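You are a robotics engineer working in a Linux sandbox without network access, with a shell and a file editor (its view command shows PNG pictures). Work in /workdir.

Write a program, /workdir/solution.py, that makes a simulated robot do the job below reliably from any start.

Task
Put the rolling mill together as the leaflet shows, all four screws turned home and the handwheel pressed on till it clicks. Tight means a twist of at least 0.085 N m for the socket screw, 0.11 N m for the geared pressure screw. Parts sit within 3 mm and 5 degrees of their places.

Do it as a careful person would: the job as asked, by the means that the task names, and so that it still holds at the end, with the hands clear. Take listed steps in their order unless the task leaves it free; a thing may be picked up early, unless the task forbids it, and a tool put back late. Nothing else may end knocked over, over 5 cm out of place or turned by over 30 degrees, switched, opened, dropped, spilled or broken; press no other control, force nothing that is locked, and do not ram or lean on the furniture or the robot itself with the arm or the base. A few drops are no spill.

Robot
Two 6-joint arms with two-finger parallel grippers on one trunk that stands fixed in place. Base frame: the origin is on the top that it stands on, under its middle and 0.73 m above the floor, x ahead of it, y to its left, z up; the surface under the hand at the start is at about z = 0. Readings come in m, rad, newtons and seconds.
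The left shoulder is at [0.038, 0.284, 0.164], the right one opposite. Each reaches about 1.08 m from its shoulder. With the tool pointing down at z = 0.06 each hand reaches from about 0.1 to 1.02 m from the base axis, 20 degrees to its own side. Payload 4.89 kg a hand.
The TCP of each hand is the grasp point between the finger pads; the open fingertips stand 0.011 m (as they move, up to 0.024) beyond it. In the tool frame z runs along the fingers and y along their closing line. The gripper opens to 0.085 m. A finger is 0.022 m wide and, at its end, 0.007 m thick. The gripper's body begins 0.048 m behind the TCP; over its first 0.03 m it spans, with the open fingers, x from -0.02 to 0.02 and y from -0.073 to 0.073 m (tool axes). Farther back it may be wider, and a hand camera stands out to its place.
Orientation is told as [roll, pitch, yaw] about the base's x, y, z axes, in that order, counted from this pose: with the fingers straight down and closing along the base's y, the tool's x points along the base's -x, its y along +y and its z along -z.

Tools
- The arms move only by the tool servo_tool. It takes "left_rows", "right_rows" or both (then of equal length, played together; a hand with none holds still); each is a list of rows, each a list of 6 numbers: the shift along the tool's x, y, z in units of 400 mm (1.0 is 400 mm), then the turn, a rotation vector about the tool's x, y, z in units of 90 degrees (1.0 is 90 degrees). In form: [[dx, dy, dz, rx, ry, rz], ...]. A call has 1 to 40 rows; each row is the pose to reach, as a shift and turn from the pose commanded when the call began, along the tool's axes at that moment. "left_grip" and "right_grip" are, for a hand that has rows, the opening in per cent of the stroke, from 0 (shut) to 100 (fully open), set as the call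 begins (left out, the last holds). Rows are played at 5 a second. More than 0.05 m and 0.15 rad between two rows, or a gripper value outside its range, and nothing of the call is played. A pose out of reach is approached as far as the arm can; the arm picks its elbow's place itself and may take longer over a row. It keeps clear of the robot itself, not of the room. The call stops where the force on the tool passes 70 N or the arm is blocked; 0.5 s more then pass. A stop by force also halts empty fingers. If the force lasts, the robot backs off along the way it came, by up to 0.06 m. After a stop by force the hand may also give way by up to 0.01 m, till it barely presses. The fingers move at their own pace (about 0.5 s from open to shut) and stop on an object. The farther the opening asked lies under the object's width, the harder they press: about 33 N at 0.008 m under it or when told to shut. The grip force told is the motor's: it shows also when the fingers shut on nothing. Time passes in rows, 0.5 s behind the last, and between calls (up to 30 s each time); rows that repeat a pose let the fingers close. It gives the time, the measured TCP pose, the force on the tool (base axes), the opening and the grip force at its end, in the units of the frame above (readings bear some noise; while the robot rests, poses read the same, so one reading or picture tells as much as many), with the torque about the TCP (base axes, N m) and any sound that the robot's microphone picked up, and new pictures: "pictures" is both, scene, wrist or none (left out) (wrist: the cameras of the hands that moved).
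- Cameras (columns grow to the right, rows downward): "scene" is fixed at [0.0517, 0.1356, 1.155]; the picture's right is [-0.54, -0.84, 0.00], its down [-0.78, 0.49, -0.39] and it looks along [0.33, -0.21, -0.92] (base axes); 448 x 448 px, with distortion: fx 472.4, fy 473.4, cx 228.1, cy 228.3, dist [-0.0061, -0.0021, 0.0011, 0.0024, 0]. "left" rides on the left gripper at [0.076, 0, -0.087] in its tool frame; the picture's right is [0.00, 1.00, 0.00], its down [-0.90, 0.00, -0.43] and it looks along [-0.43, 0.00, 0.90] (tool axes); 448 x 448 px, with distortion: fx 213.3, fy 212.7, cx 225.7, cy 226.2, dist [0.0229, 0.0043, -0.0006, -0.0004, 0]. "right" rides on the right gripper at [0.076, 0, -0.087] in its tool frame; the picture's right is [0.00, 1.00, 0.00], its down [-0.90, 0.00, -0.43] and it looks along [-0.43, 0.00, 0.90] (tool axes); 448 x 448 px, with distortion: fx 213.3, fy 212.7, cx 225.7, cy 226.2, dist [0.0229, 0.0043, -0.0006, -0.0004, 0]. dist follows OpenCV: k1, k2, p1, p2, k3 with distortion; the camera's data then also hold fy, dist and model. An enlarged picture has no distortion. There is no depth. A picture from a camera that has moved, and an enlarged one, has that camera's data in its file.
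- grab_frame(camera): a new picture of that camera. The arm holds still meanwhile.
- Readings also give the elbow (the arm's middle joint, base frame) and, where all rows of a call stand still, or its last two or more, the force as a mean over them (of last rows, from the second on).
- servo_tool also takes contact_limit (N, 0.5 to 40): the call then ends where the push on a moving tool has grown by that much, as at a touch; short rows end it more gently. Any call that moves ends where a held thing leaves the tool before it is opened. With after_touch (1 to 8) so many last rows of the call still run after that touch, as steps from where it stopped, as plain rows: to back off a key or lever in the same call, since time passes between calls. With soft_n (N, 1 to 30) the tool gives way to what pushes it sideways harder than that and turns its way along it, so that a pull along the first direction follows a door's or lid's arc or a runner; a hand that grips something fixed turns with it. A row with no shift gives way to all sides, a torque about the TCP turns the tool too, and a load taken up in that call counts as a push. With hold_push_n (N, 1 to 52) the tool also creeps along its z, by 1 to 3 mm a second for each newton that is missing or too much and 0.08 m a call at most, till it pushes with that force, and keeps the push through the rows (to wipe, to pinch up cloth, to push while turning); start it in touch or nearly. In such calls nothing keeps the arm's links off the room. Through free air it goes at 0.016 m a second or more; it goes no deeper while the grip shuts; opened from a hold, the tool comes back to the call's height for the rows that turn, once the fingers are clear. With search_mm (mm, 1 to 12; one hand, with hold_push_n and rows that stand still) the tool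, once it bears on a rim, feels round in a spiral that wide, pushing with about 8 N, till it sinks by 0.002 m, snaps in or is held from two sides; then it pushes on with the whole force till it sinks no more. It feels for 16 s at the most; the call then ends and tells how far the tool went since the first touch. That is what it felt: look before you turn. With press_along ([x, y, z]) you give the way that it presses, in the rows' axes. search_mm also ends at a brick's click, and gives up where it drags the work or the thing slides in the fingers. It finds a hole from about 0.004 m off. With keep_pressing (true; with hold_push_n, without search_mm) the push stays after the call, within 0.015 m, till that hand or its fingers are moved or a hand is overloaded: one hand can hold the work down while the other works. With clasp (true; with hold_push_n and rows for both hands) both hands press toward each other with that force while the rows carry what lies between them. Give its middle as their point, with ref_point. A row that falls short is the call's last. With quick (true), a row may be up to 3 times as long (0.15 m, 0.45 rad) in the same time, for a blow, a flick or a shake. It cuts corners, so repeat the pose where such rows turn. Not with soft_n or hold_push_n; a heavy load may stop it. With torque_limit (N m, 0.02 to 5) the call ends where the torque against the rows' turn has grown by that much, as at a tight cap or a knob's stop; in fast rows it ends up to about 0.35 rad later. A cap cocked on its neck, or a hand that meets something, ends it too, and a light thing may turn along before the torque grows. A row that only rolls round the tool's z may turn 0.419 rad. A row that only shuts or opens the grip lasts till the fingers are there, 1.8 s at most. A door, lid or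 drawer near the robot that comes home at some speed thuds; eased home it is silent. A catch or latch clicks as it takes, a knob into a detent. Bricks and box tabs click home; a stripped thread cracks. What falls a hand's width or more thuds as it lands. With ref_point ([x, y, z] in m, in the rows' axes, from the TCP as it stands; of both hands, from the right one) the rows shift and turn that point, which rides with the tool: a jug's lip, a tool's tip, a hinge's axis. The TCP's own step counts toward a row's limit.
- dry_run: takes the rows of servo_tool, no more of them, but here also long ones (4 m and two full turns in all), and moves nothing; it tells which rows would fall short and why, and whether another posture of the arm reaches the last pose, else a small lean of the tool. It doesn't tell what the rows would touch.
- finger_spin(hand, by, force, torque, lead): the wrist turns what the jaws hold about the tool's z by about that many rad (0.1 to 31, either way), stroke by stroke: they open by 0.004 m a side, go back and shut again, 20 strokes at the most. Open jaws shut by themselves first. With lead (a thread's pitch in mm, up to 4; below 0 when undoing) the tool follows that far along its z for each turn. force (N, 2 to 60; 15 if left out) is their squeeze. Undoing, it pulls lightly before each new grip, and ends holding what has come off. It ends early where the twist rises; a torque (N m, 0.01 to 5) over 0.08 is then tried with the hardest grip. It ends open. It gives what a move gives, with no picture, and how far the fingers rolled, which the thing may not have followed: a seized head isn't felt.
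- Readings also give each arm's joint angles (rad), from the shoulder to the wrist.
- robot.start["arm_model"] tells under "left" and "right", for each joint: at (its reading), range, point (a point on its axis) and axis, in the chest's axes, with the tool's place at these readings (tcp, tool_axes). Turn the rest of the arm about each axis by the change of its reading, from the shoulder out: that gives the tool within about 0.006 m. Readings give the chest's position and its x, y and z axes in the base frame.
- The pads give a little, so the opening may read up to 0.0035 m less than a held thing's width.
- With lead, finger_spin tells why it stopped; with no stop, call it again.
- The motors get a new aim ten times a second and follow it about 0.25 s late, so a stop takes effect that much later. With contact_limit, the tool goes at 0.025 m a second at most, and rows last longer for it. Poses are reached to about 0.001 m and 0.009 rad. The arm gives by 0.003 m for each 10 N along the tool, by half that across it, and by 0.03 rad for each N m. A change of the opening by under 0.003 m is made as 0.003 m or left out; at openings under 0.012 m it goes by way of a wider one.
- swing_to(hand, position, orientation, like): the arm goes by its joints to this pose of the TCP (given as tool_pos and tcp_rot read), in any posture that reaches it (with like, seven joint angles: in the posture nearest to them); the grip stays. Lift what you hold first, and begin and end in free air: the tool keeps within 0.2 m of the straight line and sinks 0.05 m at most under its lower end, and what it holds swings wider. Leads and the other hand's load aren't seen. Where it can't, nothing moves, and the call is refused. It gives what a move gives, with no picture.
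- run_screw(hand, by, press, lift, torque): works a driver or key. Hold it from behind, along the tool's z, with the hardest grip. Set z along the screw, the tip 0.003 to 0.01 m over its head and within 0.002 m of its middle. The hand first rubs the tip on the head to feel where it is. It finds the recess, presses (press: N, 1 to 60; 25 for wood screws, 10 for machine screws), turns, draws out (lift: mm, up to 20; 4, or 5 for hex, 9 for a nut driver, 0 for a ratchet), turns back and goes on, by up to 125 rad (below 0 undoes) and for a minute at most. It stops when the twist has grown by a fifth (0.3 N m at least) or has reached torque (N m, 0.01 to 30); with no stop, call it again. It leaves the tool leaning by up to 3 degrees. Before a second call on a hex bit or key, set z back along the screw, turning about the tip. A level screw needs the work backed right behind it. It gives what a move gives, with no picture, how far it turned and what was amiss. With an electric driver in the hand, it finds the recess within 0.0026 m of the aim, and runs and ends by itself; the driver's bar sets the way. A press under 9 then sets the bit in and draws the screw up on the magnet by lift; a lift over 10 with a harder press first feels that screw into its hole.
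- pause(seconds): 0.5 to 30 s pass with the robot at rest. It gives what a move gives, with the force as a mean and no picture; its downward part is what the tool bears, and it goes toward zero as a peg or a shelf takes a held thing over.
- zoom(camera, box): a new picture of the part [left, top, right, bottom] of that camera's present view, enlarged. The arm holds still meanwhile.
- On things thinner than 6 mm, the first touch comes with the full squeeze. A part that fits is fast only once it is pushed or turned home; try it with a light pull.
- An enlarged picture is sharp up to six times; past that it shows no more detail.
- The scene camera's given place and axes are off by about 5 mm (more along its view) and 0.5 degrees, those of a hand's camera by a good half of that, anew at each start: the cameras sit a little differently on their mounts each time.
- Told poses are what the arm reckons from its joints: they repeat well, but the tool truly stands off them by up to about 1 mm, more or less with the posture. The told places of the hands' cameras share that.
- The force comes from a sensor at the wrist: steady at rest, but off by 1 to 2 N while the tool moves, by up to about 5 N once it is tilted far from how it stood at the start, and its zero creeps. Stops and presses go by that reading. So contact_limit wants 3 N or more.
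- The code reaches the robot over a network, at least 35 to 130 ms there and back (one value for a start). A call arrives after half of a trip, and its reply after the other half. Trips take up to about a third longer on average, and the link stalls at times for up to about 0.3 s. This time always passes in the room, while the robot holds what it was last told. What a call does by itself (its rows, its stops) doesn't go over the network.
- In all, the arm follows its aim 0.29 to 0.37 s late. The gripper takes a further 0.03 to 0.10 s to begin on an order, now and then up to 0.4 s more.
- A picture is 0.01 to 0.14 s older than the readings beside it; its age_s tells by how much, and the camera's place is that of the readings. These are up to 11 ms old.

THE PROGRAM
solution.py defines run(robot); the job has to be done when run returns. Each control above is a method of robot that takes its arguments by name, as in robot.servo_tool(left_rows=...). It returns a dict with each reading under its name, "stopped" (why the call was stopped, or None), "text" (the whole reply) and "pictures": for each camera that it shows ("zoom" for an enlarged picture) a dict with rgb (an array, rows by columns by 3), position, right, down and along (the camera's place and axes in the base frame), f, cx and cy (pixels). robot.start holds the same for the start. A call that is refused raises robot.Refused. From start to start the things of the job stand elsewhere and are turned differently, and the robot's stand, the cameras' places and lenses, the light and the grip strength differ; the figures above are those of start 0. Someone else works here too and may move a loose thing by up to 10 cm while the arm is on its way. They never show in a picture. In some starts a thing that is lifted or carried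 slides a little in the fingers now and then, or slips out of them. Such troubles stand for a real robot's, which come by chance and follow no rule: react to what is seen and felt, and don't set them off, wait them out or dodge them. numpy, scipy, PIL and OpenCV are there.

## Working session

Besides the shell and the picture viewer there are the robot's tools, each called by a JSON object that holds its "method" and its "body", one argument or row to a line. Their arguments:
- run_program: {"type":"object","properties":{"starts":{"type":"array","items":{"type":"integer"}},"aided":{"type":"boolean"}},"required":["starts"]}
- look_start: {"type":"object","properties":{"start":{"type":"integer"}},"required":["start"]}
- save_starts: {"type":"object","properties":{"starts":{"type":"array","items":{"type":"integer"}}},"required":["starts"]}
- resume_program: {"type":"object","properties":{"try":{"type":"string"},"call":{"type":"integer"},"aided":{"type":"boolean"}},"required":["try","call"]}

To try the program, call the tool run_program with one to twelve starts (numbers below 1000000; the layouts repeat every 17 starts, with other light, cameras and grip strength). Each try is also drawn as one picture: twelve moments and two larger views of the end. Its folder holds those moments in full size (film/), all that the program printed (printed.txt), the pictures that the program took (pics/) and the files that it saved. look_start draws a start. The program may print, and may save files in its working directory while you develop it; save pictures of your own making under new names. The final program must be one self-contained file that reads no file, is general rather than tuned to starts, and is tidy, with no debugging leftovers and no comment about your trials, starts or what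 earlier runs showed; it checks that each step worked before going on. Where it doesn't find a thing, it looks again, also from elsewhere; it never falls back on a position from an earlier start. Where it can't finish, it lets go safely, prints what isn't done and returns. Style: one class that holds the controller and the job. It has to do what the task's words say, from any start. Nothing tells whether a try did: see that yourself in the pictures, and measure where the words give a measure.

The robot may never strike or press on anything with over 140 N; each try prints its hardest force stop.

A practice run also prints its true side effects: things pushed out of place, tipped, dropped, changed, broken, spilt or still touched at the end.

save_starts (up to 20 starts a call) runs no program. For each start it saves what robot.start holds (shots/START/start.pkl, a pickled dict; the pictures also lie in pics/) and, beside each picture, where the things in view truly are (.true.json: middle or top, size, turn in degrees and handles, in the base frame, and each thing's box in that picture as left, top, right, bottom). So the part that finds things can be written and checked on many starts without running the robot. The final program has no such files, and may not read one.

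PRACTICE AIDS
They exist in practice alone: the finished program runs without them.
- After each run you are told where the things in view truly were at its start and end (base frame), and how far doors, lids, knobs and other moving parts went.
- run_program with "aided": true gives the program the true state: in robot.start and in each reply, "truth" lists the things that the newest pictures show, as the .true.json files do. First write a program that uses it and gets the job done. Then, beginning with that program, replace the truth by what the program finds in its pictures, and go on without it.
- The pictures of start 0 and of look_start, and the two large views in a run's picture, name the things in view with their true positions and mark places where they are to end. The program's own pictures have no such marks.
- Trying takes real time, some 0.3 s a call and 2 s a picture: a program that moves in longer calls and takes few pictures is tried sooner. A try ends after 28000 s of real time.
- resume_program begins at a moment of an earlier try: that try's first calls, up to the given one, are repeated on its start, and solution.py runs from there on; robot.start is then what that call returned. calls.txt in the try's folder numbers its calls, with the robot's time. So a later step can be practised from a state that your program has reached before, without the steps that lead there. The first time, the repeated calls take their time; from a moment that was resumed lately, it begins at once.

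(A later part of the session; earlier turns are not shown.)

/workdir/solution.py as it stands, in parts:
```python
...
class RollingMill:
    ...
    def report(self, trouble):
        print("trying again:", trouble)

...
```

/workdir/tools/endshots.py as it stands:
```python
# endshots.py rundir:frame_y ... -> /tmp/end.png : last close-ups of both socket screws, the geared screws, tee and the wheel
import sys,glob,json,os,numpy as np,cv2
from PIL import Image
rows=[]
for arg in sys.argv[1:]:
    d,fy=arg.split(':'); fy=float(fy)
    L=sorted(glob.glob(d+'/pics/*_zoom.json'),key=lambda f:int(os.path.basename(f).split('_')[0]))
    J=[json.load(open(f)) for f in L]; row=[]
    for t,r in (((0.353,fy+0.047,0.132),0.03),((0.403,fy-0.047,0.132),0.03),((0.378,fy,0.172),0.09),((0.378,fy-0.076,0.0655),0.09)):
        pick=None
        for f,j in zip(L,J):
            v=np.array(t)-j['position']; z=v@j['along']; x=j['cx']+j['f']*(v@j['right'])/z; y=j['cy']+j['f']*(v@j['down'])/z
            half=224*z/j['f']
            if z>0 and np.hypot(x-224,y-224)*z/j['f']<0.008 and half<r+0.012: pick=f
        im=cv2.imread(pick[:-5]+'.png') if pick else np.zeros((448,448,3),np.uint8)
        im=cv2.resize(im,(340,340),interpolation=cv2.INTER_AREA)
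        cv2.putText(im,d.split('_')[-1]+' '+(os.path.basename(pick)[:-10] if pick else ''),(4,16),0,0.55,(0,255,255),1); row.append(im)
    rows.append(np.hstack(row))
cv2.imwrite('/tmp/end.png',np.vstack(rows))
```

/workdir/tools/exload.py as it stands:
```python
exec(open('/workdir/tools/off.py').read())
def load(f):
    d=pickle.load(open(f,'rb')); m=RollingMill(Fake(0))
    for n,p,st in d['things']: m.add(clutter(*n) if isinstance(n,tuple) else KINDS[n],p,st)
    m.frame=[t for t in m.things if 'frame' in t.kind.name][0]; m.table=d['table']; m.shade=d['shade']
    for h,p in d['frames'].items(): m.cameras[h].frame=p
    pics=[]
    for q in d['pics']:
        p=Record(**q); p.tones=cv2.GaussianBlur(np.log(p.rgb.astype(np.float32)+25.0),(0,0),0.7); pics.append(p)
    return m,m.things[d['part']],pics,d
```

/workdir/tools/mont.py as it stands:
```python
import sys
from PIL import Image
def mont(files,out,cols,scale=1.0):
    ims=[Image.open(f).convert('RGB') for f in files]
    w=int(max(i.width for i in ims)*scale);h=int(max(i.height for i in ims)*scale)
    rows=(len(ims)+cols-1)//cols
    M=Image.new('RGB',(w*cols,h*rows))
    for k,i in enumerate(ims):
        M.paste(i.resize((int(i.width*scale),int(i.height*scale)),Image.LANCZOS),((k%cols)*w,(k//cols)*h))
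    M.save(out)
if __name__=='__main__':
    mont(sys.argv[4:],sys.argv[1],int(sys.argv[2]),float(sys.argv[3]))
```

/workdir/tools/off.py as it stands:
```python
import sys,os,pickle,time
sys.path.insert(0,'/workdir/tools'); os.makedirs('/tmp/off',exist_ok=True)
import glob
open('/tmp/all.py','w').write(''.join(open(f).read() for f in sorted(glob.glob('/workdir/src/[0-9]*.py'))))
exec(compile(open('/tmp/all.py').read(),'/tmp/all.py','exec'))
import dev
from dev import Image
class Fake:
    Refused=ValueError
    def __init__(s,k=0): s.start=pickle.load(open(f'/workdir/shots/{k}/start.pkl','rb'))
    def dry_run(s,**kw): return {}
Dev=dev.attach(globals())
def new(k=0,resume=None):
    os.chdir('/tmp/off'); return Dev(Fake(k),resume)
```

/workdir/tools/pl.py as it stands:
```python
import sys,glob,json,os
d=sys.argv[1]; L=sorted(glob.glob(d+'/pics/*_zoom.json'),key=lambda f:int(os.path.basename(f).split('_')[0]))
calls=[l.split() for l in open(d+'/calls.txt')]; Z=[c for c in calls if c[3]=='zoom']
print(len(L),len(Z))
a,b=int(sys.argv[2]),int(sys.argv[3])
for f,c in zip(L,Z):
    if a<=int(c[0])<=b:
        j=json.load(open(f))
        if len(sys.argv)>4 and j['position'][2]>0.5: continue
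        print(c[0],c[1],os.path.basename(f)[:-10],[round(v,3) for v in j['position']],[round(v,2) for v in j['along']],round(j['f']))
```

```bash
cd /workdir; python tools/endshots.py runs/044_start111:-0.08 runs/044_start113:-0.13 runs/044_start114:-0.08 runs/044_start115:-0.08; for d in runs/04[234]_start*; do echo "$d $(md5sum < $d/solution.py | cut -c1-8) $(grep 'trying again' $d/printed.txt | sed 's/trying again: //' | tr '\n' ';')"; done; md5sum solution.py; grep -nE "open\(|pickle|truth|\.load\(|import os|import json" solution.py; grep -nE "^\s*#" solution.py | grep -v -- "-----"; tail -5 solution.py
```

```text
runs/042_start102 e9a36430 the socket screw is not where it was;the fingers missed the socket screw;the socket screw is not where it was;
runs/042_start103 e9a36430 the socket screw is not where it was;the socket screw is not turned home;
runs/042_start106 e9a36430 the bearing slipped out;
runs/042_start118 e9a36430 
runs/043_start105 e9a36430 
runs/043_start107 e9a36430 the fingers missed the bearing;the bearing is not where it was;
runs/043_start109 e9a36430 
runs/043_start117 e9a36430 the bridge slipped out;
runs/044_start111 e9a36430 the block slipped out;
runs/044_start113 e9a36430 the socket screw has slid too far in the fingers;
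runs/044_start114 e9a36430 
runs/044_start115 e9a36430 the block slipped out;the fingers missed the socket screw;
e9a36430c7fdd45d7fb847d9c1bda8c1  solution.py
880:# Ranges of greenness, warmth and brightness, each counted from the table's.
1233:            # The arm reaches its aim only to within its resolution, which is not worth correcting for.
1412:        # The frame stands on the same top as the robot, which settles what the views alone leave loose.
1973:        # A small part may swing round as the fingers shut, which does no harm if it is only to be set down again.
2195:                # The screw draws the hand toward its axis.
        self.withdraw()


def run(robot):
    RollingMill(robot).assemble()
```

View /tmp/end.png

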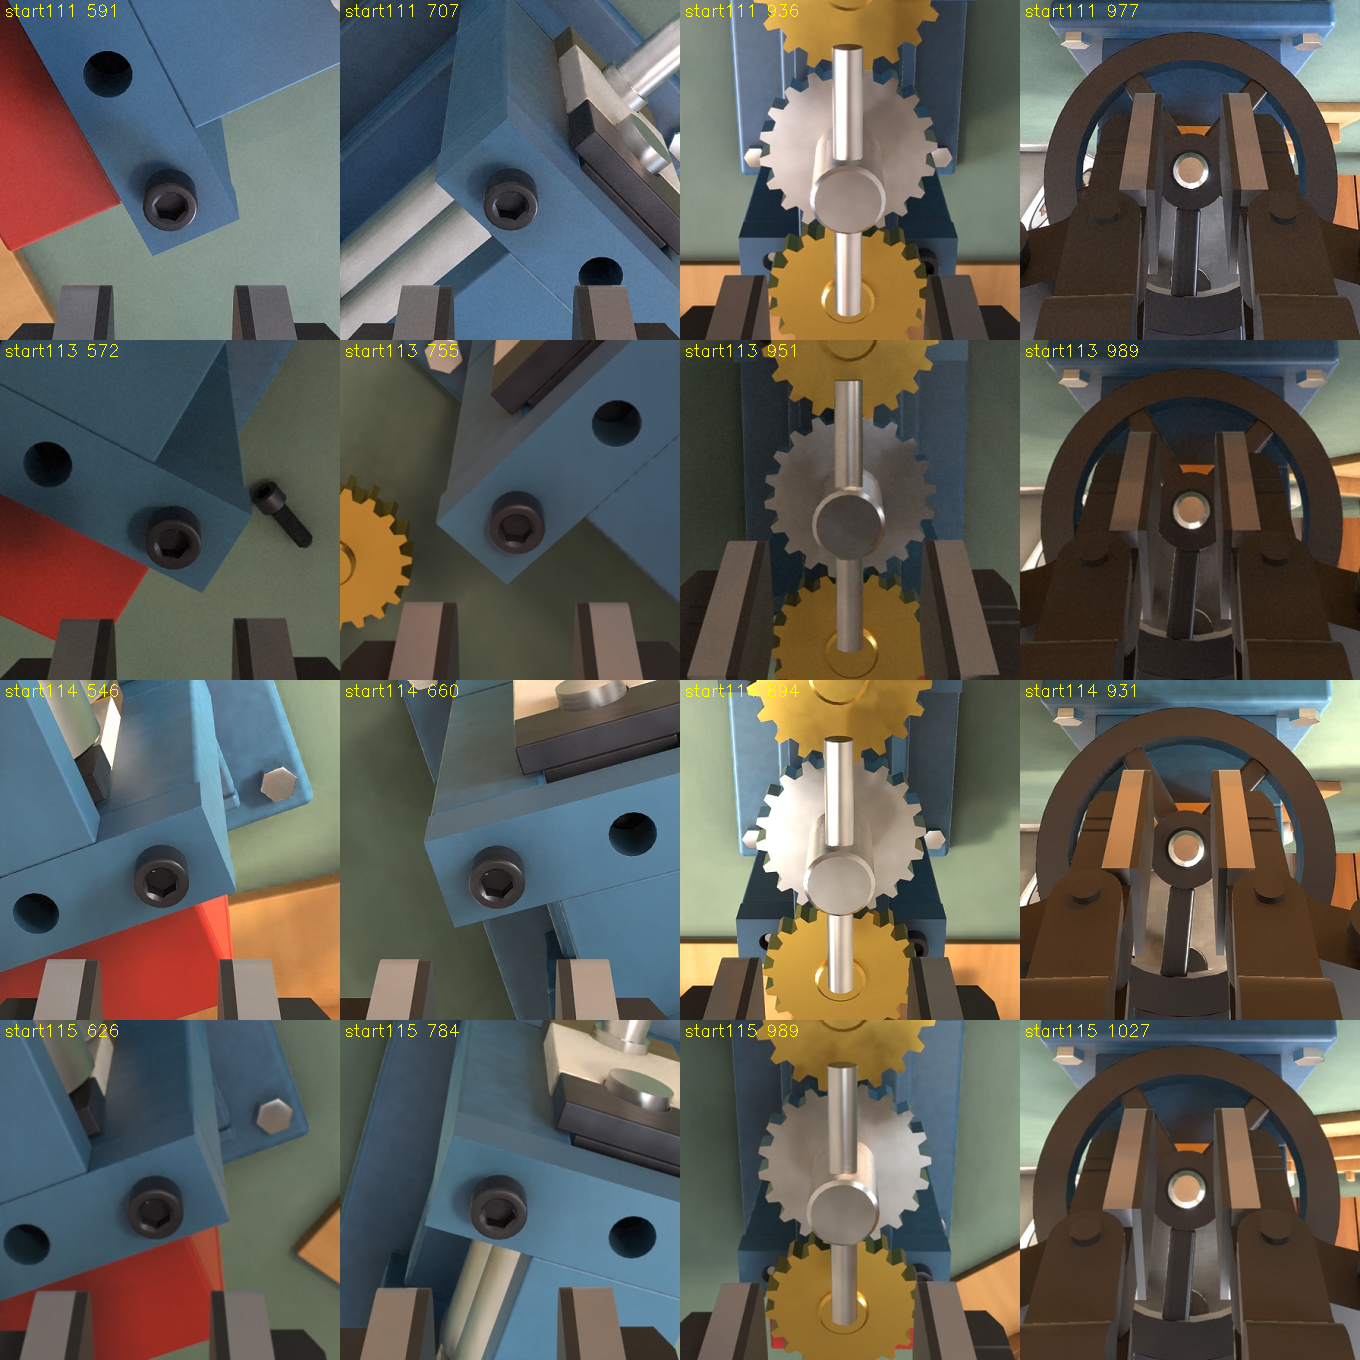

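{"method": "run_program", "body": {
  "starts": [104,108,110,112,116]
}}

```text
start 104: the program ran to its end; ended at 1825 s after 1339 calls; force stops 6, the hardest at 87 N; side effects: none; picture: runs/045_start104/film.png
truly, at the start (base frame, m): bronze bearing middle [0.35, 0.136, 0.009], turned 71.0 degrees; bronze bearing middle [0.52, 0.185, 0.009], turned -20.0 degrees; white nylon saddle middle [0.649, 0.26, 0.019], turned -137.0 degrees; white nylon saddle middle [0.507, -0.083, 0.019], turned -18.0 degrees; black pressure block middle [0.419, 0.144, 0.009], turned -98.0 degrees; black pressure block middle [0.511, 0.053, 0.009], turned -84.0 degrees; long roller middle [0.193, 0.145, 0.031], turned -172.0 degrees; short roller middle [0.262, 0.166, 0.031], turned -172.0 degrees; red gear guard middle [0.393, 0.24, 0.059], turned -74.0 degrees; blue bridge middle [0.154, -0.246, 0.023], turned -118.0 degrees; geared tee handle middle [0.308, -0.433, 0.027], turned -171.0 degrees; socket screw middle [0.36, -0.286, 0.01], turned -45.0 degrees; socket screw middle [0.189, -0.112, 0.004], turned 171.0 degrees; geared pressure screw middle [0.269, -0.096, 0.021], turned 11.0 degrees; geared pressure screw middle [0.439, 0.039, 0.021], turned 103.0 degrees; black handwheel middle [0.435, -0.27, 0.053], turned -4.0 degrees
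truly, at the end (base frame, m): bronze bearing middle [0.378, -0.127, 0.057], turned 91.0 degrees; bronze bearing middle [0.378, -0.032, 0.057], turned 90.0 degrees; white nylon saddle middle [0.378, -0.127, 0.085], turned 91.0 degrees; white nylon saddle middle [0.378, -0.032, 0.085], turned 90.0 degrees; black pressure block middle [0.378, -0.032, 0.112], turned -90.0 degrees; black pressure block middle [0.378, -0.127, 0.112], turned -90.0 degrees; long roller middle [0.378, -0.084, 0.066], turned 1.0 degrees; short roller middle [0.378, -0.073, 0.103], turned 0.0 degrees; red gear guard middle [0.378, -0.01, 0.071], turned -90.0 degrees; blue bridge middle [0.378, -0.08, 0.147], turned -90.0 degrees; geared tee handle middle [0.378, -0.081, 0.172], turned -90.0 degrees; geared pressure screw middle [0.378, -0.127, 0.143], turned -19.0 degrees; geared pressure screw middle [0.378, -0.033, 0.143], turned 152.0 degrees; black handwheel middle [0.379, -0.155, 0.065], turned 0.0 degrees; mill parts board middle [0.341, -0.318, 0.023], turned -94.0 degrees; rolling mill leaflet middle [0.647, -0.112, 0.133], turned -89.0 degrees
The bearing is fitted.
The bearing is fitted.
The long roller is fitted.
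The saddle is fitted.
The saddle is fitted.
The short roller is fitted.
The block is fitted.
The block is fitted.
The guard is fitted.
The bridge is fitted.
The socket screw is fitted.
trying again: the socket screw is not where it was
The socket screw is fitted.
The geared screw is fitted.
The geared screw is fitted.
The tee is fitted.
trying again: the wheel has not clicked on
trying again: the wheel is not on its seat
trying again: the fingers missed the wheel
trying again: the right arm was stopped on its way
trying again: the wheel slipped out
trying again: the wheel slipped out
trying again: the wheel slipped out
trying again: the wheel slipped out
trying again: the wheel slipped out
trying again: the right arm was stopped on its way
trying again: no way to put the wheel down
trying again: the wheel slipped out
Stopped: the wheel slipped out. Not fitted: wheel.

start 108: the program ran to its end; ended at 1391 s after 887 calls; force stops 0; side effects: none; picture: runs/045_start108/film.png
truly, at the start (base frame, m): bronze bearing middle [0.39, -0.127, 0.009], turned -31.0 degrees; bronze bearing middle [0.544, -0.046, 0.009], turned -16.0 degrees; white nylon saddle middle [0.623, -0.13, 0.019], turned -134.0 degrees; white nylon saddle middle [0.509, -0.265, 0.019], turned 17.0 degrees; black pressure block middle [0.207, -0.297, 0.009], turned 5.0 degrees; long roller middle [0.223, -0.146, 0.031], turned 174.0 degrees; short roller middle [0.295, -0.143, 0.031], turned 174.0 degrees; red gear guard middle [0.451, -0.196, 0.059], turned -129.0 degrees; blue bridge middle [0.18, -0.622, 0.02], turned -154.0 degrees; geared tee handle middle [0.332, -0.756, 0.027], turned -126.0 degrees; socket screw middle [0.282, -0.634, 0.01], turned -112.0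 degrees; geared pressure screw middle [0.195, -0.742, 0.021], turned -75.0 degrees; geared pressure screw middle [0.475, -0.507, 0.027], turned -64.0 degrees; black handwheel middle [0.481, -0.58, 0.053], turned 0.0 degrees; pearl thumb nut middle [0.298, 0.18, 0.121], turned -90.0 degrees; yellow hex key middle [0.479, -0.726, 0.064], turned -90.0 degrees
truly, at the end (base frame, m): bronze bearing middle [0.378, -0.427, 0.057], turned -90.0 degrees; bronze bearing middle [0.378, -0.332, 0.057], turned -90.0 degrees; white nylon saddle middle [0.378, -0.427, 0.085], turned -90.0 degrees; white nylon saddle middle [0.378, -0.332, 0.085], turned 90.0 degrees; black pressure block middle [0.378, -0.427, 0.112], turned -90.0 degrees; long roller middle [0.378, -0.384, 0.066], turned -180.0 degrees; short roller middle [0.378, -0.374, 0.103], turned 180.0 degrees; red gear guard middle [0.378, -0.309, 0.071], turned -90.0 degrees; blue bridge middle [0.378, -0.38, 0.147], turned 90.0 degrees; geared tee handle middle [0.378, -0.38, 0.172], turned 90.0 degrees; socket screw middle [0.353, -0.333, 0.132], turned -13.0 degrees; geared pressure screw middle [0.378, -0.427, 0.143], turned -84.0 degrees; geared pressure screw middle [0.378, -0.333, 0.143], turned -129.0 degrees; black handwheel middle [0.378, -0.454, 0.066], turned -180.0 degrees; yellow hex key middle [0.479, -0.726, 0.064], turned -90.0 degrees; mill parts board middle [0.391, -0.635, 0.023], turned -90.0 degrees
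The bearing is fitted.
The bearing is fitted.
The long roller is fitted.
The saddle is fitted.
The saddle is fitted.
The short roller is fitted.
The block is fitted.
The block is fitted.
The guard is fitted.
The bridge is fitted.
The socket screw is fitted.
The socket screw is fitted.
The geared screw is fitted.
The geared screw is fitted.
The tee is fitted.
The wheel is fitted.
The rolling mill is put together.

start 110: the program ran to its end; ended at 1635 s after 1065 calls; force stops 0; side effects: none; picture: runs/045_start110/film.png
truly, at the start (base frame, m): bronze bearing middle [0.495, 0.274, 0.009], turned 2.0 degrees; bronze bearing middle [0.516, 0.183, 0.009], turned -107.0 degrees; white nylon saddle middle [0.372, 0.125, 0.019], turned 150.0 degrees; white nylon saddle middle [0.265, -0.027, 0.019], turned -12.0 degrees; black pressure block middle [0.488, -0.129, 0.009], turned 171.0 degrees; black pressure block middle [0.451, 0.189, 0.009], turned 127.0 degrees; long roller middle [0.19, 0.117, 0.031], turned -178.0 degrees; short roller middle [0.261, 0.131, 0.031], turned -178.0 degrees; red gear guard middle [0.616, 0.217, 0.059], turned 81.0 degrees; blue bridge middle [0.205, -0.246, 0.024], turned 45.0 degrees; geared tee handle middle [0.329, -0.435, 0.027], turned 103.0 degrees; socket screw middle [0.249, -0.397, 0.01], turned -159.0 degrees; socket screw middle [0.457, -0.33, 0.01], turned 78.0 degrees; geared pressure screw middle [0.489, 0.023, 0.021], turned 109.0 degrees; geared pressure screw middle [0.185, -0.396, 0.021], turned -80.0 degrees; black handwheel middle [0.478, -0.276, 0.053], turned -1.0 degrees
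truly, at the end (base frame, m): bronze bearing middle [0.378, -0.127, 0.057], turned -90.0 degrees; bronze bearing middle [0.378, -0.032, 0.057], turned -90.0 degrees; white nylon saddle middle [0.378, -0.127, 0.085], turned 90.0 degrees; white nylon saddle middle [0.378, -0.032, 0.085], turned 90.0 degrees; black pressure block middle [0.378, -0.033, 0.112], turned -90.0 degrees; black pressure block middle [0.378, -0.127, 0.112], turned 90.0 degrees; long roller middle [0.378, -0.084, 0.066], turned -180.0 degrees; short roller middle [0.378, -0.073, 0.103], turned 0.0 degrees; red gear guard middle [0.377, -0.009, 0.071], turned -90.0 degrees; blue bridge middle [0.378, -0.08, 0.147], turned -90.0 degrees; geared tee handle middle [0.377, -0.08, 0.172], turned -90.0 degrees; socket screw middle [0.403, -0.127, 0.132], turned -132.0 degrees; geared pressure screw middle [0.378, -0.033, 0.143], turned 0.0 degrees; geared pressure screw middle [0.377, -0.127, 0.143], turned -29.0 degrees; black handwheel middle [0.378, -0.154, 0.066], turned -180.0 degrees; jade seed pod middle [0.298, 0.48, 0.101], turned -90.0 degrees
The bearing is fitted.
The bearing is fitted.
The long roller is fitted.
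The saddle is fitted.
The saddle is fitted.
The short roller is fitted.
The block is fitted.
The block is fitted.
The guard is fitted.
trying again: the bridge has turned in the fingers
The bridge is fitted.
trying again: the fingers missed the socket screw
trying again: the socket screw is not on its seat
The socket screw is fitted.
The socket screw is fitted.
The geared screw is fitted.
The geared screw is fitted.
The tee is fitted.
The wheel is fitted.
The rolling mill is put together.

start 112: the program ran to its end; ended at 1513 s after 980 calls; force stops 0; side effects: none; picture: runs/045_start112/film.png
truly, at the start (base frame, m): bronze bearing middle [0.464, -0.209, 0.009], turned 132.0 degrees; bronze bearing middle [0.484, 0.0, 0.009], turned -1.0 degrees; white nylon saddle middle [0.273, -0.362, 0.019], turned 100.0 degrees; white nylon saddle middle [0.551, -0.135, 0.019], turned 11.0 degrees; black pressure block middle [0.464, -0.065, 0.009], turned 71.0 degrees; black pressure block middle [0.544, -0.055, 0.009], turned -140.0 degrees; long roller middle [0.231, -0.154, 0.031], turned 173.0 degrees; short roller middle [0.304, -0.152, 0.031], turned 173.0 degrees; red gear guard middle [0.643, -0.119, 0.059], turned 16.0 degrees; blue bridge middle [0.326, -0.604, 0.032], turned 76.0 degrees; geared tee handle middle [0.132, -0.641, 0.021], turned 51.0 degrees; socket screw middle [0.208, -0.688, 0.004], turned 176.0 degrees; socket screw middle [0.402, -0.764, 0.009], turned -109.0 degrees; geared pressure screw middle [0.482, -0.297, 0.021], turned 98.0 degrees; geared pressure screw middle [0.467, -0.441, 0.021], turned 106.0 degrees; black handwheel middle [0.481, -0.58, 0.053], turned 0.0 degrees
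truly, at the end (base frame, m): bronze bearing middle [0.378, -0.427, 0.057], turned 90.0 degrees; bronze bearing middle [0.378, -0.332, 0.057], turned 90.0 degrees; white nylon saddle middle [0.378, -0.427, 0.085], turned 90.0 degrees; white nylon saddle middle [0.378, -0.332, 0.085], turned 90.0 degrees; black pressure block middle [0.378, -0.427, 0.112], turned 90.0 degrees; black pressure block middle [0.378, -0.333, 0.112], turned 90.0 degrees; long roller middle [0.378, -0.384, 0.066], turned -180.0 degrees; short roller middle [0.378, -0.374, 0.103], turned 180.0 degrees; red gear guard middle [0.378, -0.309, 0.071], turned -90.0 degrees; blue bridge middle [0.378, -0.38, 0.147], turned 90.0 degrees; geared tee handle middle [0.378, -0.379, 0.172], turned 90.0 degrees; socket screw middle [0.353, -0.333, 0.132], turned -17.0 degrees; geared pressure screw middle [0.378, -0.333, 0.143], turned 4.0 degrees; geared pressure screw middle [0.378, -0.427, 0.143], turned 59.0 degrees; black handwheel middle [0.378, -0.454, 0.066], turned 180.0 degrees; yellow hex key middle [0.479, -0.726, 0.064], turned -90.0 degrees
The bearing is fitted.
trying again: the fingers missed the bearing
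trying again: the bearing is not where it was
The bearing is fitted.
The long roller is fitted.
The saddle is fitted.
The saddle is fitted.
The short roller is fitted.
The block is fitted.
The block is fitted.
The guard is fitted.
The bridge is fitted.
The socket screw is fitted.
The socket screw is fitted.
The geared screw is fitted.
The geared screw is fitted.
The tee is fitted.
The wheel is fitted.
The rolling mill is put together.

start 116: the program ran to its end; ended at 1394 s after 941 calls; force stops 0; side effects: none; picture: runs/045_start116/film.png
truly, at the start (base frame, m): bronze bearing middle [0.282, -0.051, 0.009], turned 172.0 degrees; bronze bearing middle [0.414, 0.316, 0.009], turned -135.0 degrees; white nylon saddle middle [0.523, 0.253, 0.019], turned -80.0 degrees; white nylon saddle middle [0.416, 0.227, 0.019], turned -46.0 degrees; black pressure block middle [0.456, 0.054, 0.009], turned 14.0 degrees; black pressure block middle [0.352, 0.109, 0.009], turned -42.0 degrees; long roller middle [0.192, 0.102, 0.031], turned 170.0 degrees; short roller middle [0.265, 0.1, 0.031], turned 170.0 degrees; red gear guard middle [0.642, 0.206, 0.059], turned 136.0 degrees; blue bridge middle [0.361, -0.43, 0.026], turned -130.0 degrees; geared tee handle middle [0.489, -0.11, 0.021], turned -178.0 degrees; socket screw middle [0.496, -0.327, 0.01], turned -118.0 degrees; socket screw middle [0.191, -0.262, 0.004], turned -137.0 degrees; geared pressure screw middle [0.229, -0.454, 0.014], turned -88.0 degrees; black handwheel middle [0.481, -0.28, 0.053], turned 0.0 degrees; yellow hex key middle [0.479, -0.426, 0.064], turned -90.0 degrees
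truly, at the end (base frame, m): bronze bearing middle [0.378, -0.127, 0.057], turned 90.0 degrees; bronze bearing middle [0.378, -0.032, 0.057], turned 90.0 degrees; white nylon saddle middle [0.378, -0.127, 0.085], turned -89.0 degrees; white nylon saddle middle [0.378, -0.032, 0.085], turned -90.0 degrees; black pressure block middle [0.378, -0.032, 0.112], turned -90.0 degrees; black pressure block middle [0.378, -0.127, 0.112], turned -90.0 degrees; long roller middle [0.378, -0.084, 0.066], turned -180.0 degrees; short roller middle [0.378, -0.075, 0.103], turned -180.0 degrees; red gear guard middle [0.378, -0.01, 0.071], turned -90.0 degrees; blue bridge middle [0.378, -0.08, 0.147], turned -90.0 degrees; geared tee handle middle [0.378, -0.08, 0.172], turned 90.0 degrees; socket screw middle [0.403, -0.127, 0.132], turned -96.0 degrees; geared pressure screw middle [0.378, -0.033, 0.143], turned 126.0 degrees; geared pressure screw middle [0.378, -0.127, 0.143], turned -109.0 degrees; black handwheel middle [0.378, -0.154, 0.066], turned -180.0 degrees; pearl thumb nut middle [0.298, 0.48, 0.121], turned -90.0 degrees
The bearing is fitted.
trying again: the fingers missed the bearing
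trying again: the bearing is not where it was
The bearing is fitted.
The long roller is fitted.
The saddle is fitted.
The saddle is fitted.
The short roller is fitted.
The block is fitted.
The block is fitted.
The guard is fitted.
The bridge is fitted.
The socket screw is fitted.
The socket screw is fitted.
The geared screw is fitted.
The geared screw is fitted.
The tee is fitted.
The wheel is fitted.
The rolling mill is put together.
```

```bash
cd /workdir; python tools/pl.py runs/045_start104 880 1130 1 | head -60; python tools/endshots.py runs/045_start108:-0.38 runs/045_start110:-0.08 runs/045_start112:-0.38 runs/045_start116:-0.08
```

```text
430 430
880 1314.8 934 [0.288, -0.436, 0.25] [0.18, 0.03, -0.98] 316
881 1314.9 935 [0.288, -0.436, 0.25] [0.18, 0.03, -0.98] 936
889 1330.2 943 [0.376, -0.128, 0.328] [0.0, 0.19, -0.98] 630
890 1330.3 944 [0.377, -0.128, 0.328] [0.0, 0.19, -0.98] 613
899 1341.8 954 [0.376, -0.127, 0.368] [0.01, 0.18, -0.98] 918
900 1341.9 955 [0.376, -0.127, 0.369] [0.01, 0.18, -0.98] 953
904 1348.5 959 [0.279, -0.271, 0.201] [0.93, 0.01, -0.37] 302
905 1348.6 960 [0.279, -0.271, 0.201] [0.93, 0.01, -0.37] 760
908 1350.6 963 [0.392, -0.271, 0.29] [0.43, -0.03, -0.9] 338
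909 1350.7 964 [0.392, -0.271, 0.29] [0.43, -0.03, -0.9] 854
918 1368.6 973 [0.352, -0.195, 0.201] [0.08, 0.0, -1.0] 550
919 1369.5 974 [0.352, -0.195, 0.201] [0.08, 0.0, -1.0] 278
925 1376.6 980 [0.35, -0.194, 0.202] [0.08, 0.0, -1.0] 557
926 1377.6 981 [0.35, -0.194, 0.202] [0.08, 0.0, -1.0] 280
932 1385.0 987 [0.372, -0.193, 0.204] [-0.12, -0.01, -0.99] 551
933 1386.0 988 [0.372, -0.193, 0.204] [-0.12, -0.01, -0.99] 272
942 1397.3 997 [0.347, -0.16, 0.272] [-0.12, -0.01, -0.99] 784
943 1397.5 998 [0.347, -0.16, 0.272] [-0.12, -0.01, -0.99] 812
951 1411.8 1006 [0.376, -0.335, 0.079] [-0.0, 0.95, -0.31] 675
952 1412.0 1007 [0.376, -0.335, 0.079] [-0.0, 0.95, -0.31] 704
954 1414.0 1010 [0.376, -0.335, 0.109] [-0.0, 0.95, -0.32] 713
955 1414.1 1011 [0.376, -0.335, 0.109] [-0.0, 0.95, -0.31] 746
958 1415.9 1014 [0.378, -0.324, 0.212] [-0.0, 0.93, -0.36] 760
959 1416.0 1015 [0.378, -0.324, 0.212] [-0.0, 0.93, -0.36] 825
960 1416.2 1016 [0.378, -0.324, 0.212] [-0.0, 0.93, -0.36] 855
963 1418.4 1019 [0.315, -0.264, 0.25] [0.4, 0.71, -0.58] 748
964 1418.5 1020 [0.315, -0.264, 0.25] [0.4, 0.71, -0.58] 812
965 1418.6 1021 [0.315, -0.264, 0.25] [0.4, 0.71, -0.58] 840
986 1432.9 1042 [0.377, -0.314, 0.193] [0.0, 0.93, -0.36] 298
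987 1433.0 1043 [0.377, -0.314, 0.193] [0.0, 0.93, -0.36] 748
990 1436.0 1046 [0.377, -0.214, 0.261] [0.0, 0.6, -0.8] 302
991 1436.1 1047 [0.377, -0.214, 0.261] [0.0, 0.6, -0.8] 760
994 1439.3 1050 [0.292, -0.293, 0.194] [0.46, 0.81, -0.37] 300
995 1439.5 1051 [0.292, -0.293, 0.194] [0.46, 0.81, -0.37] 760
998 1443.7 1054 [0.411, -0.264, 0.232] [0.0, 0.81, -0.59] 300
999 1443.8 1055 [0.411, -0.264, 0.232] [0.0, 0.81, -0.59] 748
1002 1446.8 1058 [0.521, -0.201, 0.231] [-0.7, 0.41, -0.58] 300
1003 1446.9 1059 [0.521, -0.201, 0.231] [-0.7, 0.41, -0.58] 748
1007 1456.6 1063 [0.379, 0.062, 0.33] [-0.02, -0.71, -0.7] 426
1010 1460.1 1066 [0.246, -0.068, 0.33] [0.71, -0.0, -0.7] 426
1013 1463.7 1069 [0.38, -0.2, 0.33] [-0.02, 0.71, -0.7] 426
1016 1466.5 1072 [0.402, -0.085, 0.358] [-0.37, 0.22, -0.9] 426
1019 1485.0 1075 [0.292, -0.299, 0.213] [0.46, 0.81, -0.37] 300
1020 1485.1 1076 [0.292, -0.299, 0.213] [0.46, 0.81, -0.37] 760
1023 1488.1 1079 [0.46, -0.299, 0.212] [-0.47, 0.81, -0.37] 300
1024 1488.2 1080 [0.46, -0.299, 0.212] [-0.47, 0.81, -0.37] 748
1028 1496.6 1085 [0.292, -0.299, 0.213] [0.46, 0.81, -0.37] 302
1029 1496.7 1086 [0.293, -0.299, 0.213] [0.46, 0.81, -0.37] 760
1032 1499.0 1089 [0.438, -0.355, 0.139] [-0.08, 0.94, -0.32] 312
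1033 1499.1 1090 [0.438, -0.355, 0.14] [-0.08, 0.94, -0.32] 783
1049 1524.9 1106 [0.293, -0.298, 0.213] [0.46, 0.81, -0.36] 300
1050 1525.0 1107 [0.293, -0.298, 0.213] [0.46, 0.81, -0.36] 748
1053 1527.0 1110 [0.418, -0.355, 0.153] [0.0, 0.94, -0.33] 312
1054 1527.1 1111 [0.417, -0.355, 0.153] [0.0, 0.94, -0.33] 783
1083 1555.6 1140 [0.315, -0.257, 0.231] [0.41, 0.7, -0.58] 300
1084 1555.7 1141 [0.315, -0.257, 0.231] [0.41, 0.7, -0.58] 760
1087 1557.9 1144 [0.379, -0.316, 0.194] [0.0, 0.93, -0.36] 300
1088 1558.0 1145 [0.379, -0.316, 0.194] [0.0, 0.93, -0.36] 748
1092 1566.5 1149 [0.442, -0.262, 0.251] [-0.41, 0.7, -0.59] 302
```

View /tmp/end.png

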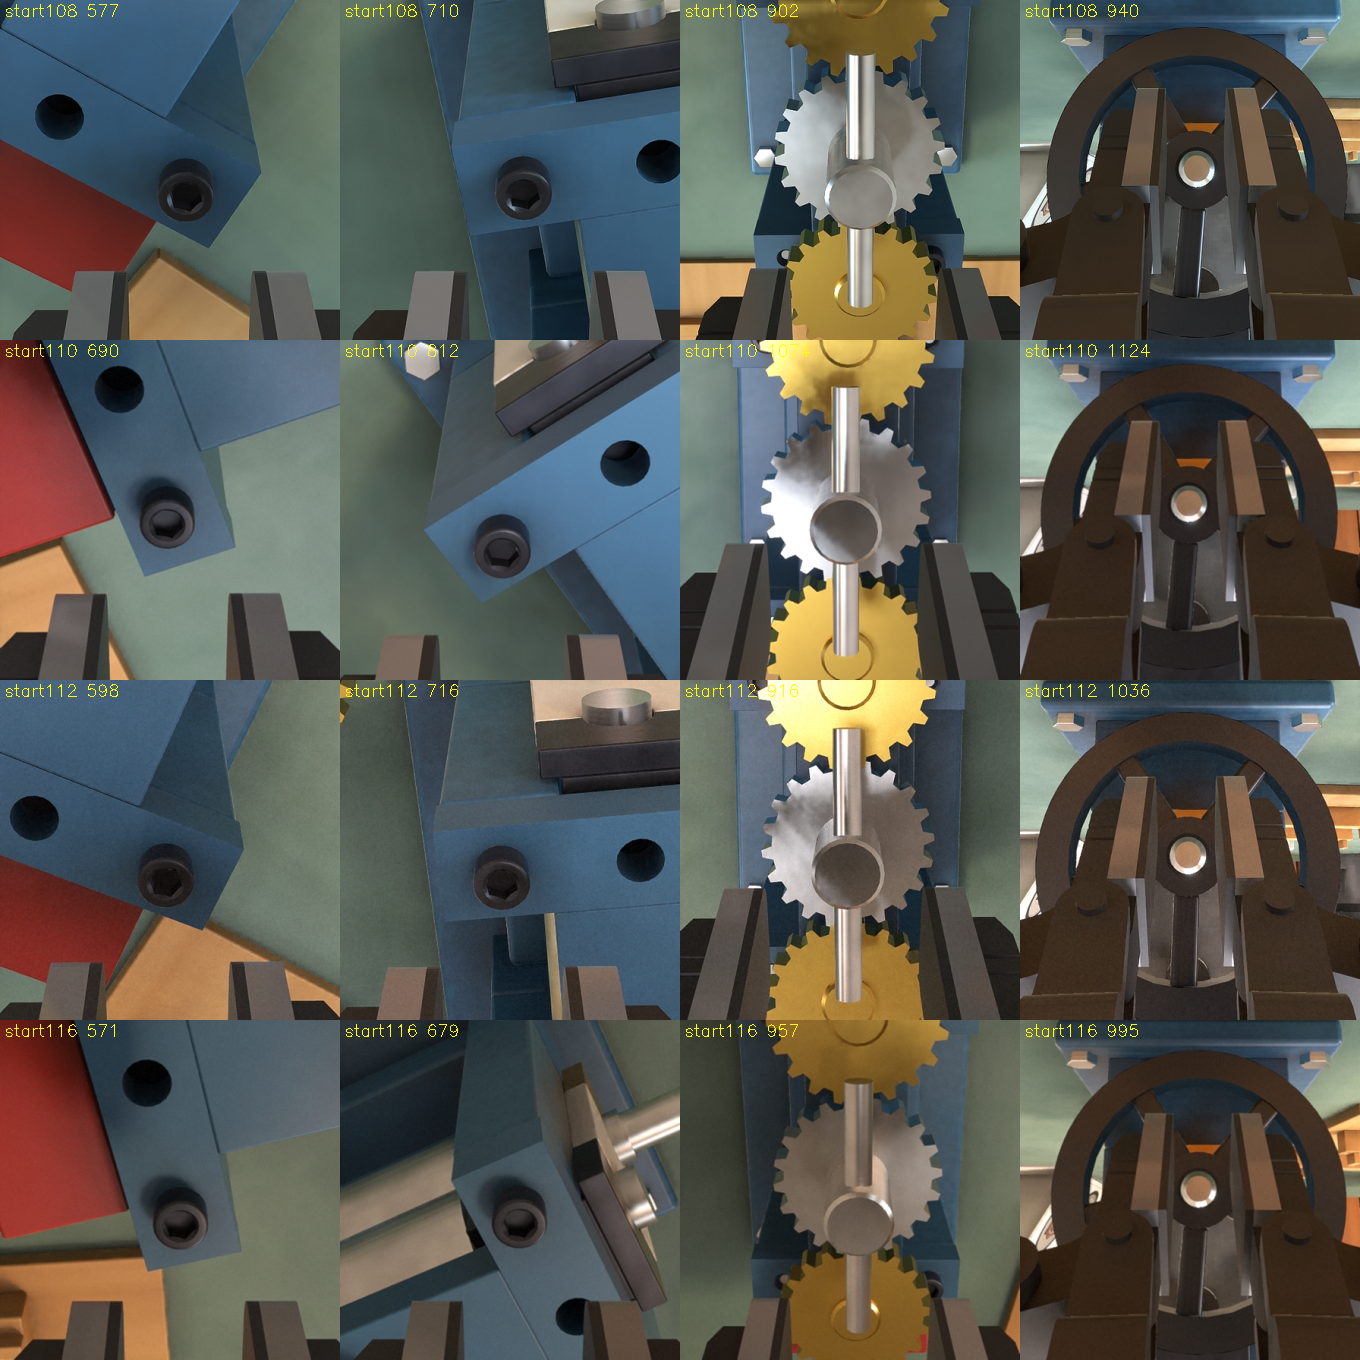

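```bash
cd /workdir/runs/045_start104/pics && python /workdir/tools/mont.py /tmp/m.png 4 0.72 959_zoom.png 960_zoom.png 963_zoom.png 964_zoom.png 973_zoom.png 974_zoom.png 980_zoom.png 987_zoom.png 998_zoom.png 1007_zoom.png 1016_zoom.png 1051_zoom.png; sed -n '901,1006p' ../calls.txt | awk '{printf "%s:%s:%s ", $1,$2,substr($4,1,4)}'; cat /workdir/tools/replay.py
```

```text
901:1344.6:serv 902:1344.8:dry_ 903:1348.4:serv 904:1348.5:zoom 905:1348.6:zoom 906:1348.7:dry_ 907:1350.6:serv 908:1350.6:zoom 909:1350.7:zoom 910:1352.8:serv 911:1355.7:serv 912:1357.0:serv 913:1358.1:serv 914:1360.4:serv 915:1360.5:dry_ 916:1364.8:serv 917:1368.5:serv 918:1368.6:zoom 919:1369.5:zoom 920:1370.6:serv 921:1371.5:serv 922:1373.8:serv 923:1374.9:serv 924:1376.6:serv 925:1376.6:zoom 926:1377.6:zoom 927:1378.8:serv 928:1379.7:serv 929:1382.0:serv 930:1383.2:serv 931:1384.9:serv 932:1385.0:zoom 933:1386.0:zoom 934:1387.0:serv 935:1388.0:serv 936:1390.2:serv 937:1391.4:serv 938:1393.0:serv 939:1394.1:serv 940:1396.0:serv 941:1397.2:serv 942:1397.3:zoom 943:1397.5:zoom 944:1398.7:serv 945:1398.8:dry_ 946:1403.2:serv 947:1404.5:serv 948:1406.7:serv 949:1410.0:serv 950:1411.7:serv 951:1411.8:zoom 952:1412.0:zoom 953:1413.9:serv 954:1414.0:zoom 955:1414.1:zoom 956:1414.6:dry_ 957:1415.9:serv 958:1415.9:zoom 959:1416.0:zoom 960:1416.2:zoom 961:1416.7:dry_ 962:1418.3:serv 963:1418.4:zoom 964:1418.5:zoom 965:1418.6:zoom 966:1420.6:serv 967:1420.7:dry_ 968:1423.2:serv 969:1424.5:serv 970:1424.5:zoom 971:1424.6:zoom 972:1424.7:zoom 973:1424.8:zoom 974:1424.8:zoom 975:1424.9:zoom 976:1425.2:dry_ 977:1426.9:serv 978:1427.0:zoom 979:1427.0:zoom 980:1427.1:zoom 981:1427.2:zoom 982:1427.3:zoom 983:1427.3:zoom 984:1429.2:dry_ 985:1432.8:serv 986:1432.9:zoom 987:1433.0:zoom 988:1433.5:dry_ 989:1435.9:serv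 990:1436.0:zoom 991:1436.1:zoom 992:1436.5:dry_ 993:1439.3:serv 994:1439.3:zoom 995:1439.5:zoom 996:1441.8:dry_ 997:1443.6:serv 998:1443.7:zoom 999:1443.8:zoom 1000:1444.2:dry_ 1001:1446.7:serv 1002:1446.8:zoom 1003:1446.9:zoom 1004:1448.2:dry_ 1005:1452.7:serv 1006:1456.6:serv exec(open('/workdir/tools/off.py').read())
import glob,json
from PIL import Image
U=np.array([1000]*3+[180/np.pi]*3); np.set_printoptions(precision=2,suppress=True,linewidth=200)
def f6(P): return untwist(P)*U
def run_pics(d):
    L=sorted(glob.glob(d+'/pics/*_zoom.json'),key=lambda f:int(os.path.basename(f).split('_')[0]))
    Z=[int(l.split()[0]) for l in open(d+'/calls.txt') if l.split()[3]=='zoom']
    return dict(zip(Z,L))
def getpic(f,hand='left',width=85):
    j=json.load(open(f)); j['rgb']=np.array(Image.open(f[:-5]+'.png').convert('RGB')); p=picture(j); p.hand=hand
    p.own=[]; return p
def overlay(pics,kind,pose,out,scale=1.0,cols=3):
    ims=[]
    for pic in pics:
        im=pic.rgb.copy(); sh=kind.shape; i=showing(sh,pose,pic)
        for x,y in project(pic,apply(pose,sh.points[i])): cv2.circle(im,(int(x*16),int(y*16)),12,(255,0,255),-1,cv2.LINE_AA,4)
        ims.append(cv2.resize(im,None,fx=scale,fy=scale,interpolation=cv2.INTER_AREA))
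    while len(ims)%cols: ims.append(ims[0]*0)
    Image.fromarray(np.vstack([np.hstack(ims[k:k+cols]) for k in range(0,len(ims),cols)])).save(out)
def calib(pics,start,kind=None,reaches=(20,12,6,3,3)):
    shape=(kind or KINDS['frame']).shape; x=np.zeros(12); pose=start
    sigma=np.array([0.005,0.005,0.002,0.003,0.003,0.03]+[0.003]*3+[0.006]*3)
    for p in pics: p.pose=p.told
    for reach in reaches:
        marks=list(filter(None,(edge_marks(shape,pose,p,reach) for p in pics)))
        x=solve(marks,lambda v:[project(m.pic,apply(start@twist(v[:6]),shape.points[m.seen]),m.pic.told@twist(v[6:])) for m in marks],sigma,np.geomspace(reach/1.7,max(reach/4,0.9),6),x)
        pose=start@twist(x[:6])
        for p in pics: p.pose=p.told@twist(x[6:])
    return pose,twist(x[6:]),[round(agreement(shape,pose,[p]),2) for p in pics]
```

View /tmp/m.png

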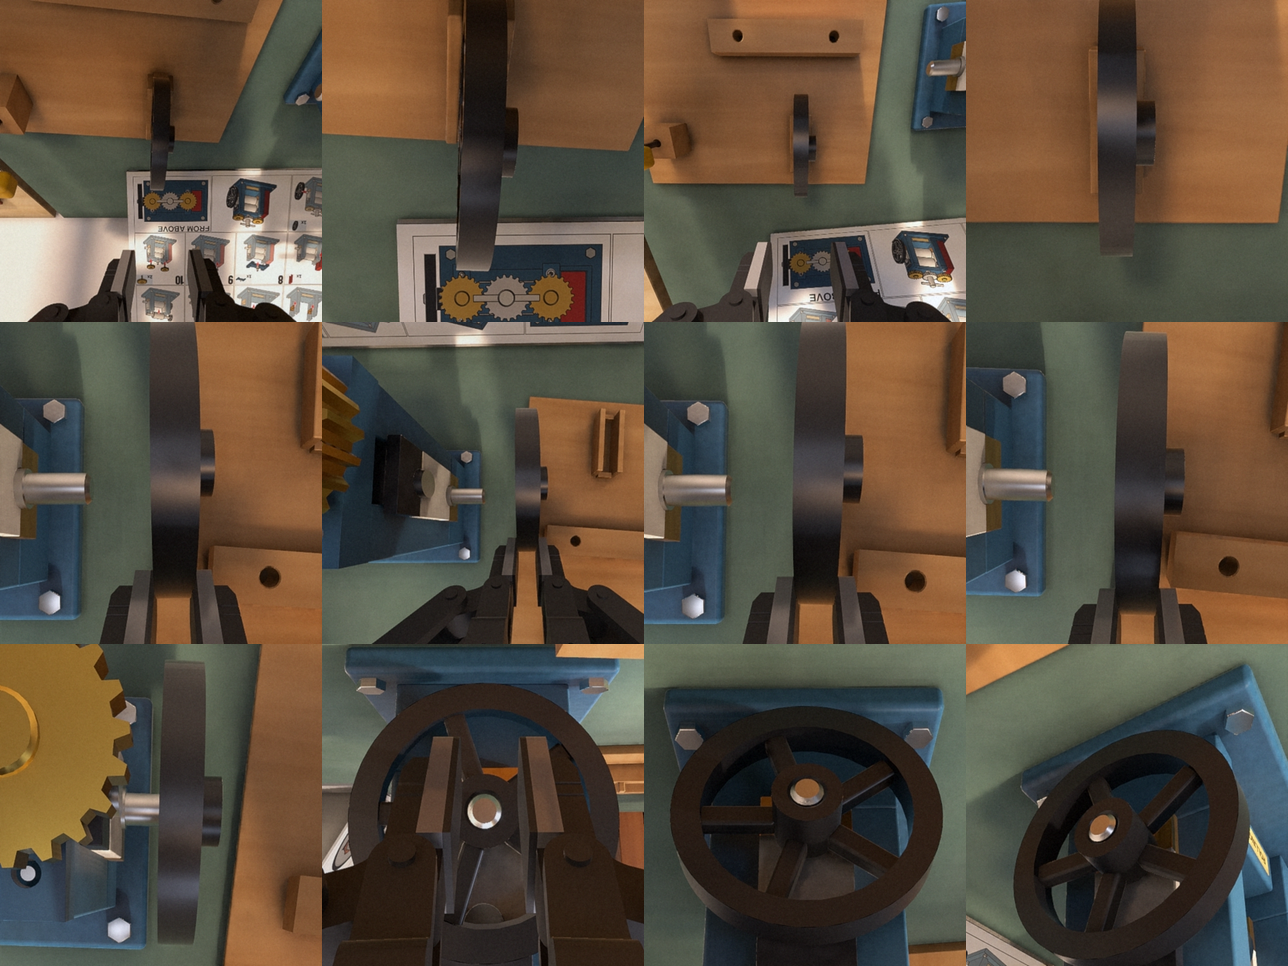

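```bash
cd /workdir && cat tools/off.py; cat tools/extest.py; cat tools/exreg.py; grep -n -A22 "def examine" tools/dev.py; ls runs/*/ex_*.pkl | wc -l; ls runs/*/ex_*wheel*.pkl | wc -l; ls runs/041_start70 | head -30
```

```text
import sys,os,pickle,time
sys.path.insert(0,'/workdir/tools'); os.makedirs('/tmp/off',exist_ok=True)
import glob
open('/tmp/all.py','w').write(''.join(open(f).read() for f in sorted(glob.glob('/workdir/src/[0-9]*.py'))))
exec(compile(open('/tmp/all.py').read(),'/tmp/all.py','exec'))
import dev
from dev import Image
class Fake:
    Refused=ValueError
    def __init__(s,k=0): s.start=pickle.load(open(f'/workdir/shots/{k}/start.pkl','rb'))
    def dry_run(s,**kw): return {}
Dev=dev.attach(globals())
def new(k=0,resume=None):
    os.chdir('/tmp/off'); return Dev(Fake(k),resume)
exec(open('/workdir/tools/exload.py').read())
def shade_of(d):
    P=pickle.load(open(sorted(glob.glob(d+'/pics_*.pkl'),key=lambda f:int(f.split('_')[-1][:-4]))[0],'rb')); P=[Record(**p) for p in P]
    return {h:table_shade([p for p in P if p.hand==h] or P) for h in HANDS}
if __name__=='__main__':
  for f in sys.argv[1:]:
    m,part,pics,d=load(f); hand=pics[0].hand; m.cameras[hand].shade=shade_of(os.path.dirname(f))[hand]; m.set_frame=lambda p:None
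    m.table=d['frames'][hand][2,3]
    L=[]; orig=m.laid_on
    def lo(p,pose,pics):
        r=orig(p,pose,pics); L.append(r); return r
    m.laid_on=lo; t0=time.time(); ok=m.examine(hand,part,pics)
    c=middle(part); T=[np.array(t.get('middle',t.get('centre',[9,9,9]))) for t in d['truth'] or [] if part.kind.name.split()[-1] in t['name']]
    off=min((t-c for t in T),key=norm)*1000 if T else None
    print(f[-26:],part.kind.name,ok,'%.1fs'%(time.time()-t0),off,' '.join('%.2f/%.0f(%.0f)'%(r.score,r.merit,1000*difference(part.kind,r.pose,part.pose)) for r in sorted(L,key=lambda r:-r.merit) if r.score>0.2),flush=True)
exec(open('/workdir/tools/exload.py').read())
for f in sys.argv[1:]:
    try: m,part,pics,d=load(f)
    except Exception as e: continue
    hand=pics[0].hand
    if not isinstance(d['shade'],dict) or d['shade'].get(hand) is None: continue
    m.cameras[hand].shade=d['shade'][hand]; m.set_frame=lambda p:None
    L=[]; orig=m.laid_on
    def lo(p,pose,pics):
        r=orig(p,pose,pics); g,t=borne_out(p.kind.shape,r.pose,pics); g2,t2=borne_out(p.kind.shape,r.pose,pics,counted_once)
        r.old=r.merit+(g-0.25*t-g2+0.25*t2)*(r.score>0); L.append(r); return r
    m.laid_on=lo; t0=time.time(); ok=m.examine(hand,part,pics)
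    def margin(key):
        b=max(L,key=key); o=[key(r) for r in L if difference(part.kind,r.pose,b.pose)>0.04]
        return b,1-max(o+[0])/max(key(b),1)
    (bn,mn),(bo,mo)=margin(lambda r:r.merit),margin(lambda r:r.old)
    c=middle(part); T=[np.array(t.get('middle',t.get('centre',[9,9,9]))) for t in d['truth'] or [] if part.kind.name.split()[-1] in t['name']]
    off=min(norm(t-c) for t in T)*1000 if T else -1
    print(f[-23:-4],part.kind.name.replace(' ','_'),ok,'%.2f %.1f %.2f %.2f %.0f'%(bn.score,off,mo,mn,1000*difference(part.kind,bn.pose,bo.pose)),flush=True)
111:        def examine(s,hand,part,pics):
112-            s.dump('ex',part,pics); s.fits=[]; s.quiet=True
113-            try: r=super().examine(hand,part,pics)
114-            finally: s.quiet=False
115-            s.cover(part,pics); s.draw(part,part.pose,pics[-2:],'examined')
116-            s.log('examined',part.kind.name,r,G['middle'](part)*1000,'up',part.pose[2,:3],s.true_near(part),' '.join('%.2f/%.0f(%.0f)'%(f.score,f.merit,1000*G['difference'](part.kind,f.pose,part.pose)) for f in sorted(s.fits,key=lambda f:-f.merit)[:4])); return r
117-        quiet=False; fits=[]
118-        def laid_on(s,part,pose,pics):
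119-            q,s.quiet=s.quiet,True; r=super().laid_on(part,pose,pics); s.quiet=q; s.fits=s.fits+[r]; return r
120-        def note_clues(s,hand,part,pics,centre):
121-            if not s.quiet: s.dump('mill',part,pics)
122-            return super().note_clues(hand,part,pics,centre)
123-        def search(s,part):
124-            s.log('SEARCH',part.kind.name,G['middle'](part)*1000,s.true_near(part)); return super().search(part)
125-        def put_down(s,put):
126-            s.log('put down',put.tool[:3,3]*1000,'z',put.tool[:3,2]); return super().put_down(put)
127-        def roll(s,hand,angle,step,start=None,**o):
128-            a=G['heading'](s.tool(hand)); r=super().roll(hand,angle,step,start,**o)
129-            if angle>0: s.log(' roll %.2f'%angle,o,r,'went %.2f'%((a-G['heading'](s.tool(hand)))%6.283),'F',np.array(s.readings[hand+'_ft_force']),'Tz %.3f'%s.readings[hand+'_torque'][2])
130-            return r
131-    return Dev
132-def start0(m,G):
133-    at,turn,K,Record=G['at'],G['turn'],G['KINDS'],G['Record']; d=np.radians
1147
0
calls.txt
ck_0.pkl
ck_1.pkl
ck_10.pkl
ck_11.pkl
ck_12.pkl
ck_13.pkl
ck_14.pkl
ck_15.pkl
ck_16.pkl
ck_2.pkl
ck_3.pkl
ck_4.pkl
ck_5.pkl
ck_6.pkl
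ck_7.pkl
ck_8.pkl
ck_9.pkl
ex_0086.pkl
ex_0114.pkl
ex_0142.pkl
ex_0168.pkl
ex_0196.pkl
ex_0211.pkl
ex_0235.pkl
ex_0242.pkl
ex_0270.pkl
ex_0297.pkl
ex_0325.pkl
ex_0351.pklls: cannot access 'runs/*/ex_*wheel*.pkl': No such file or directory
```

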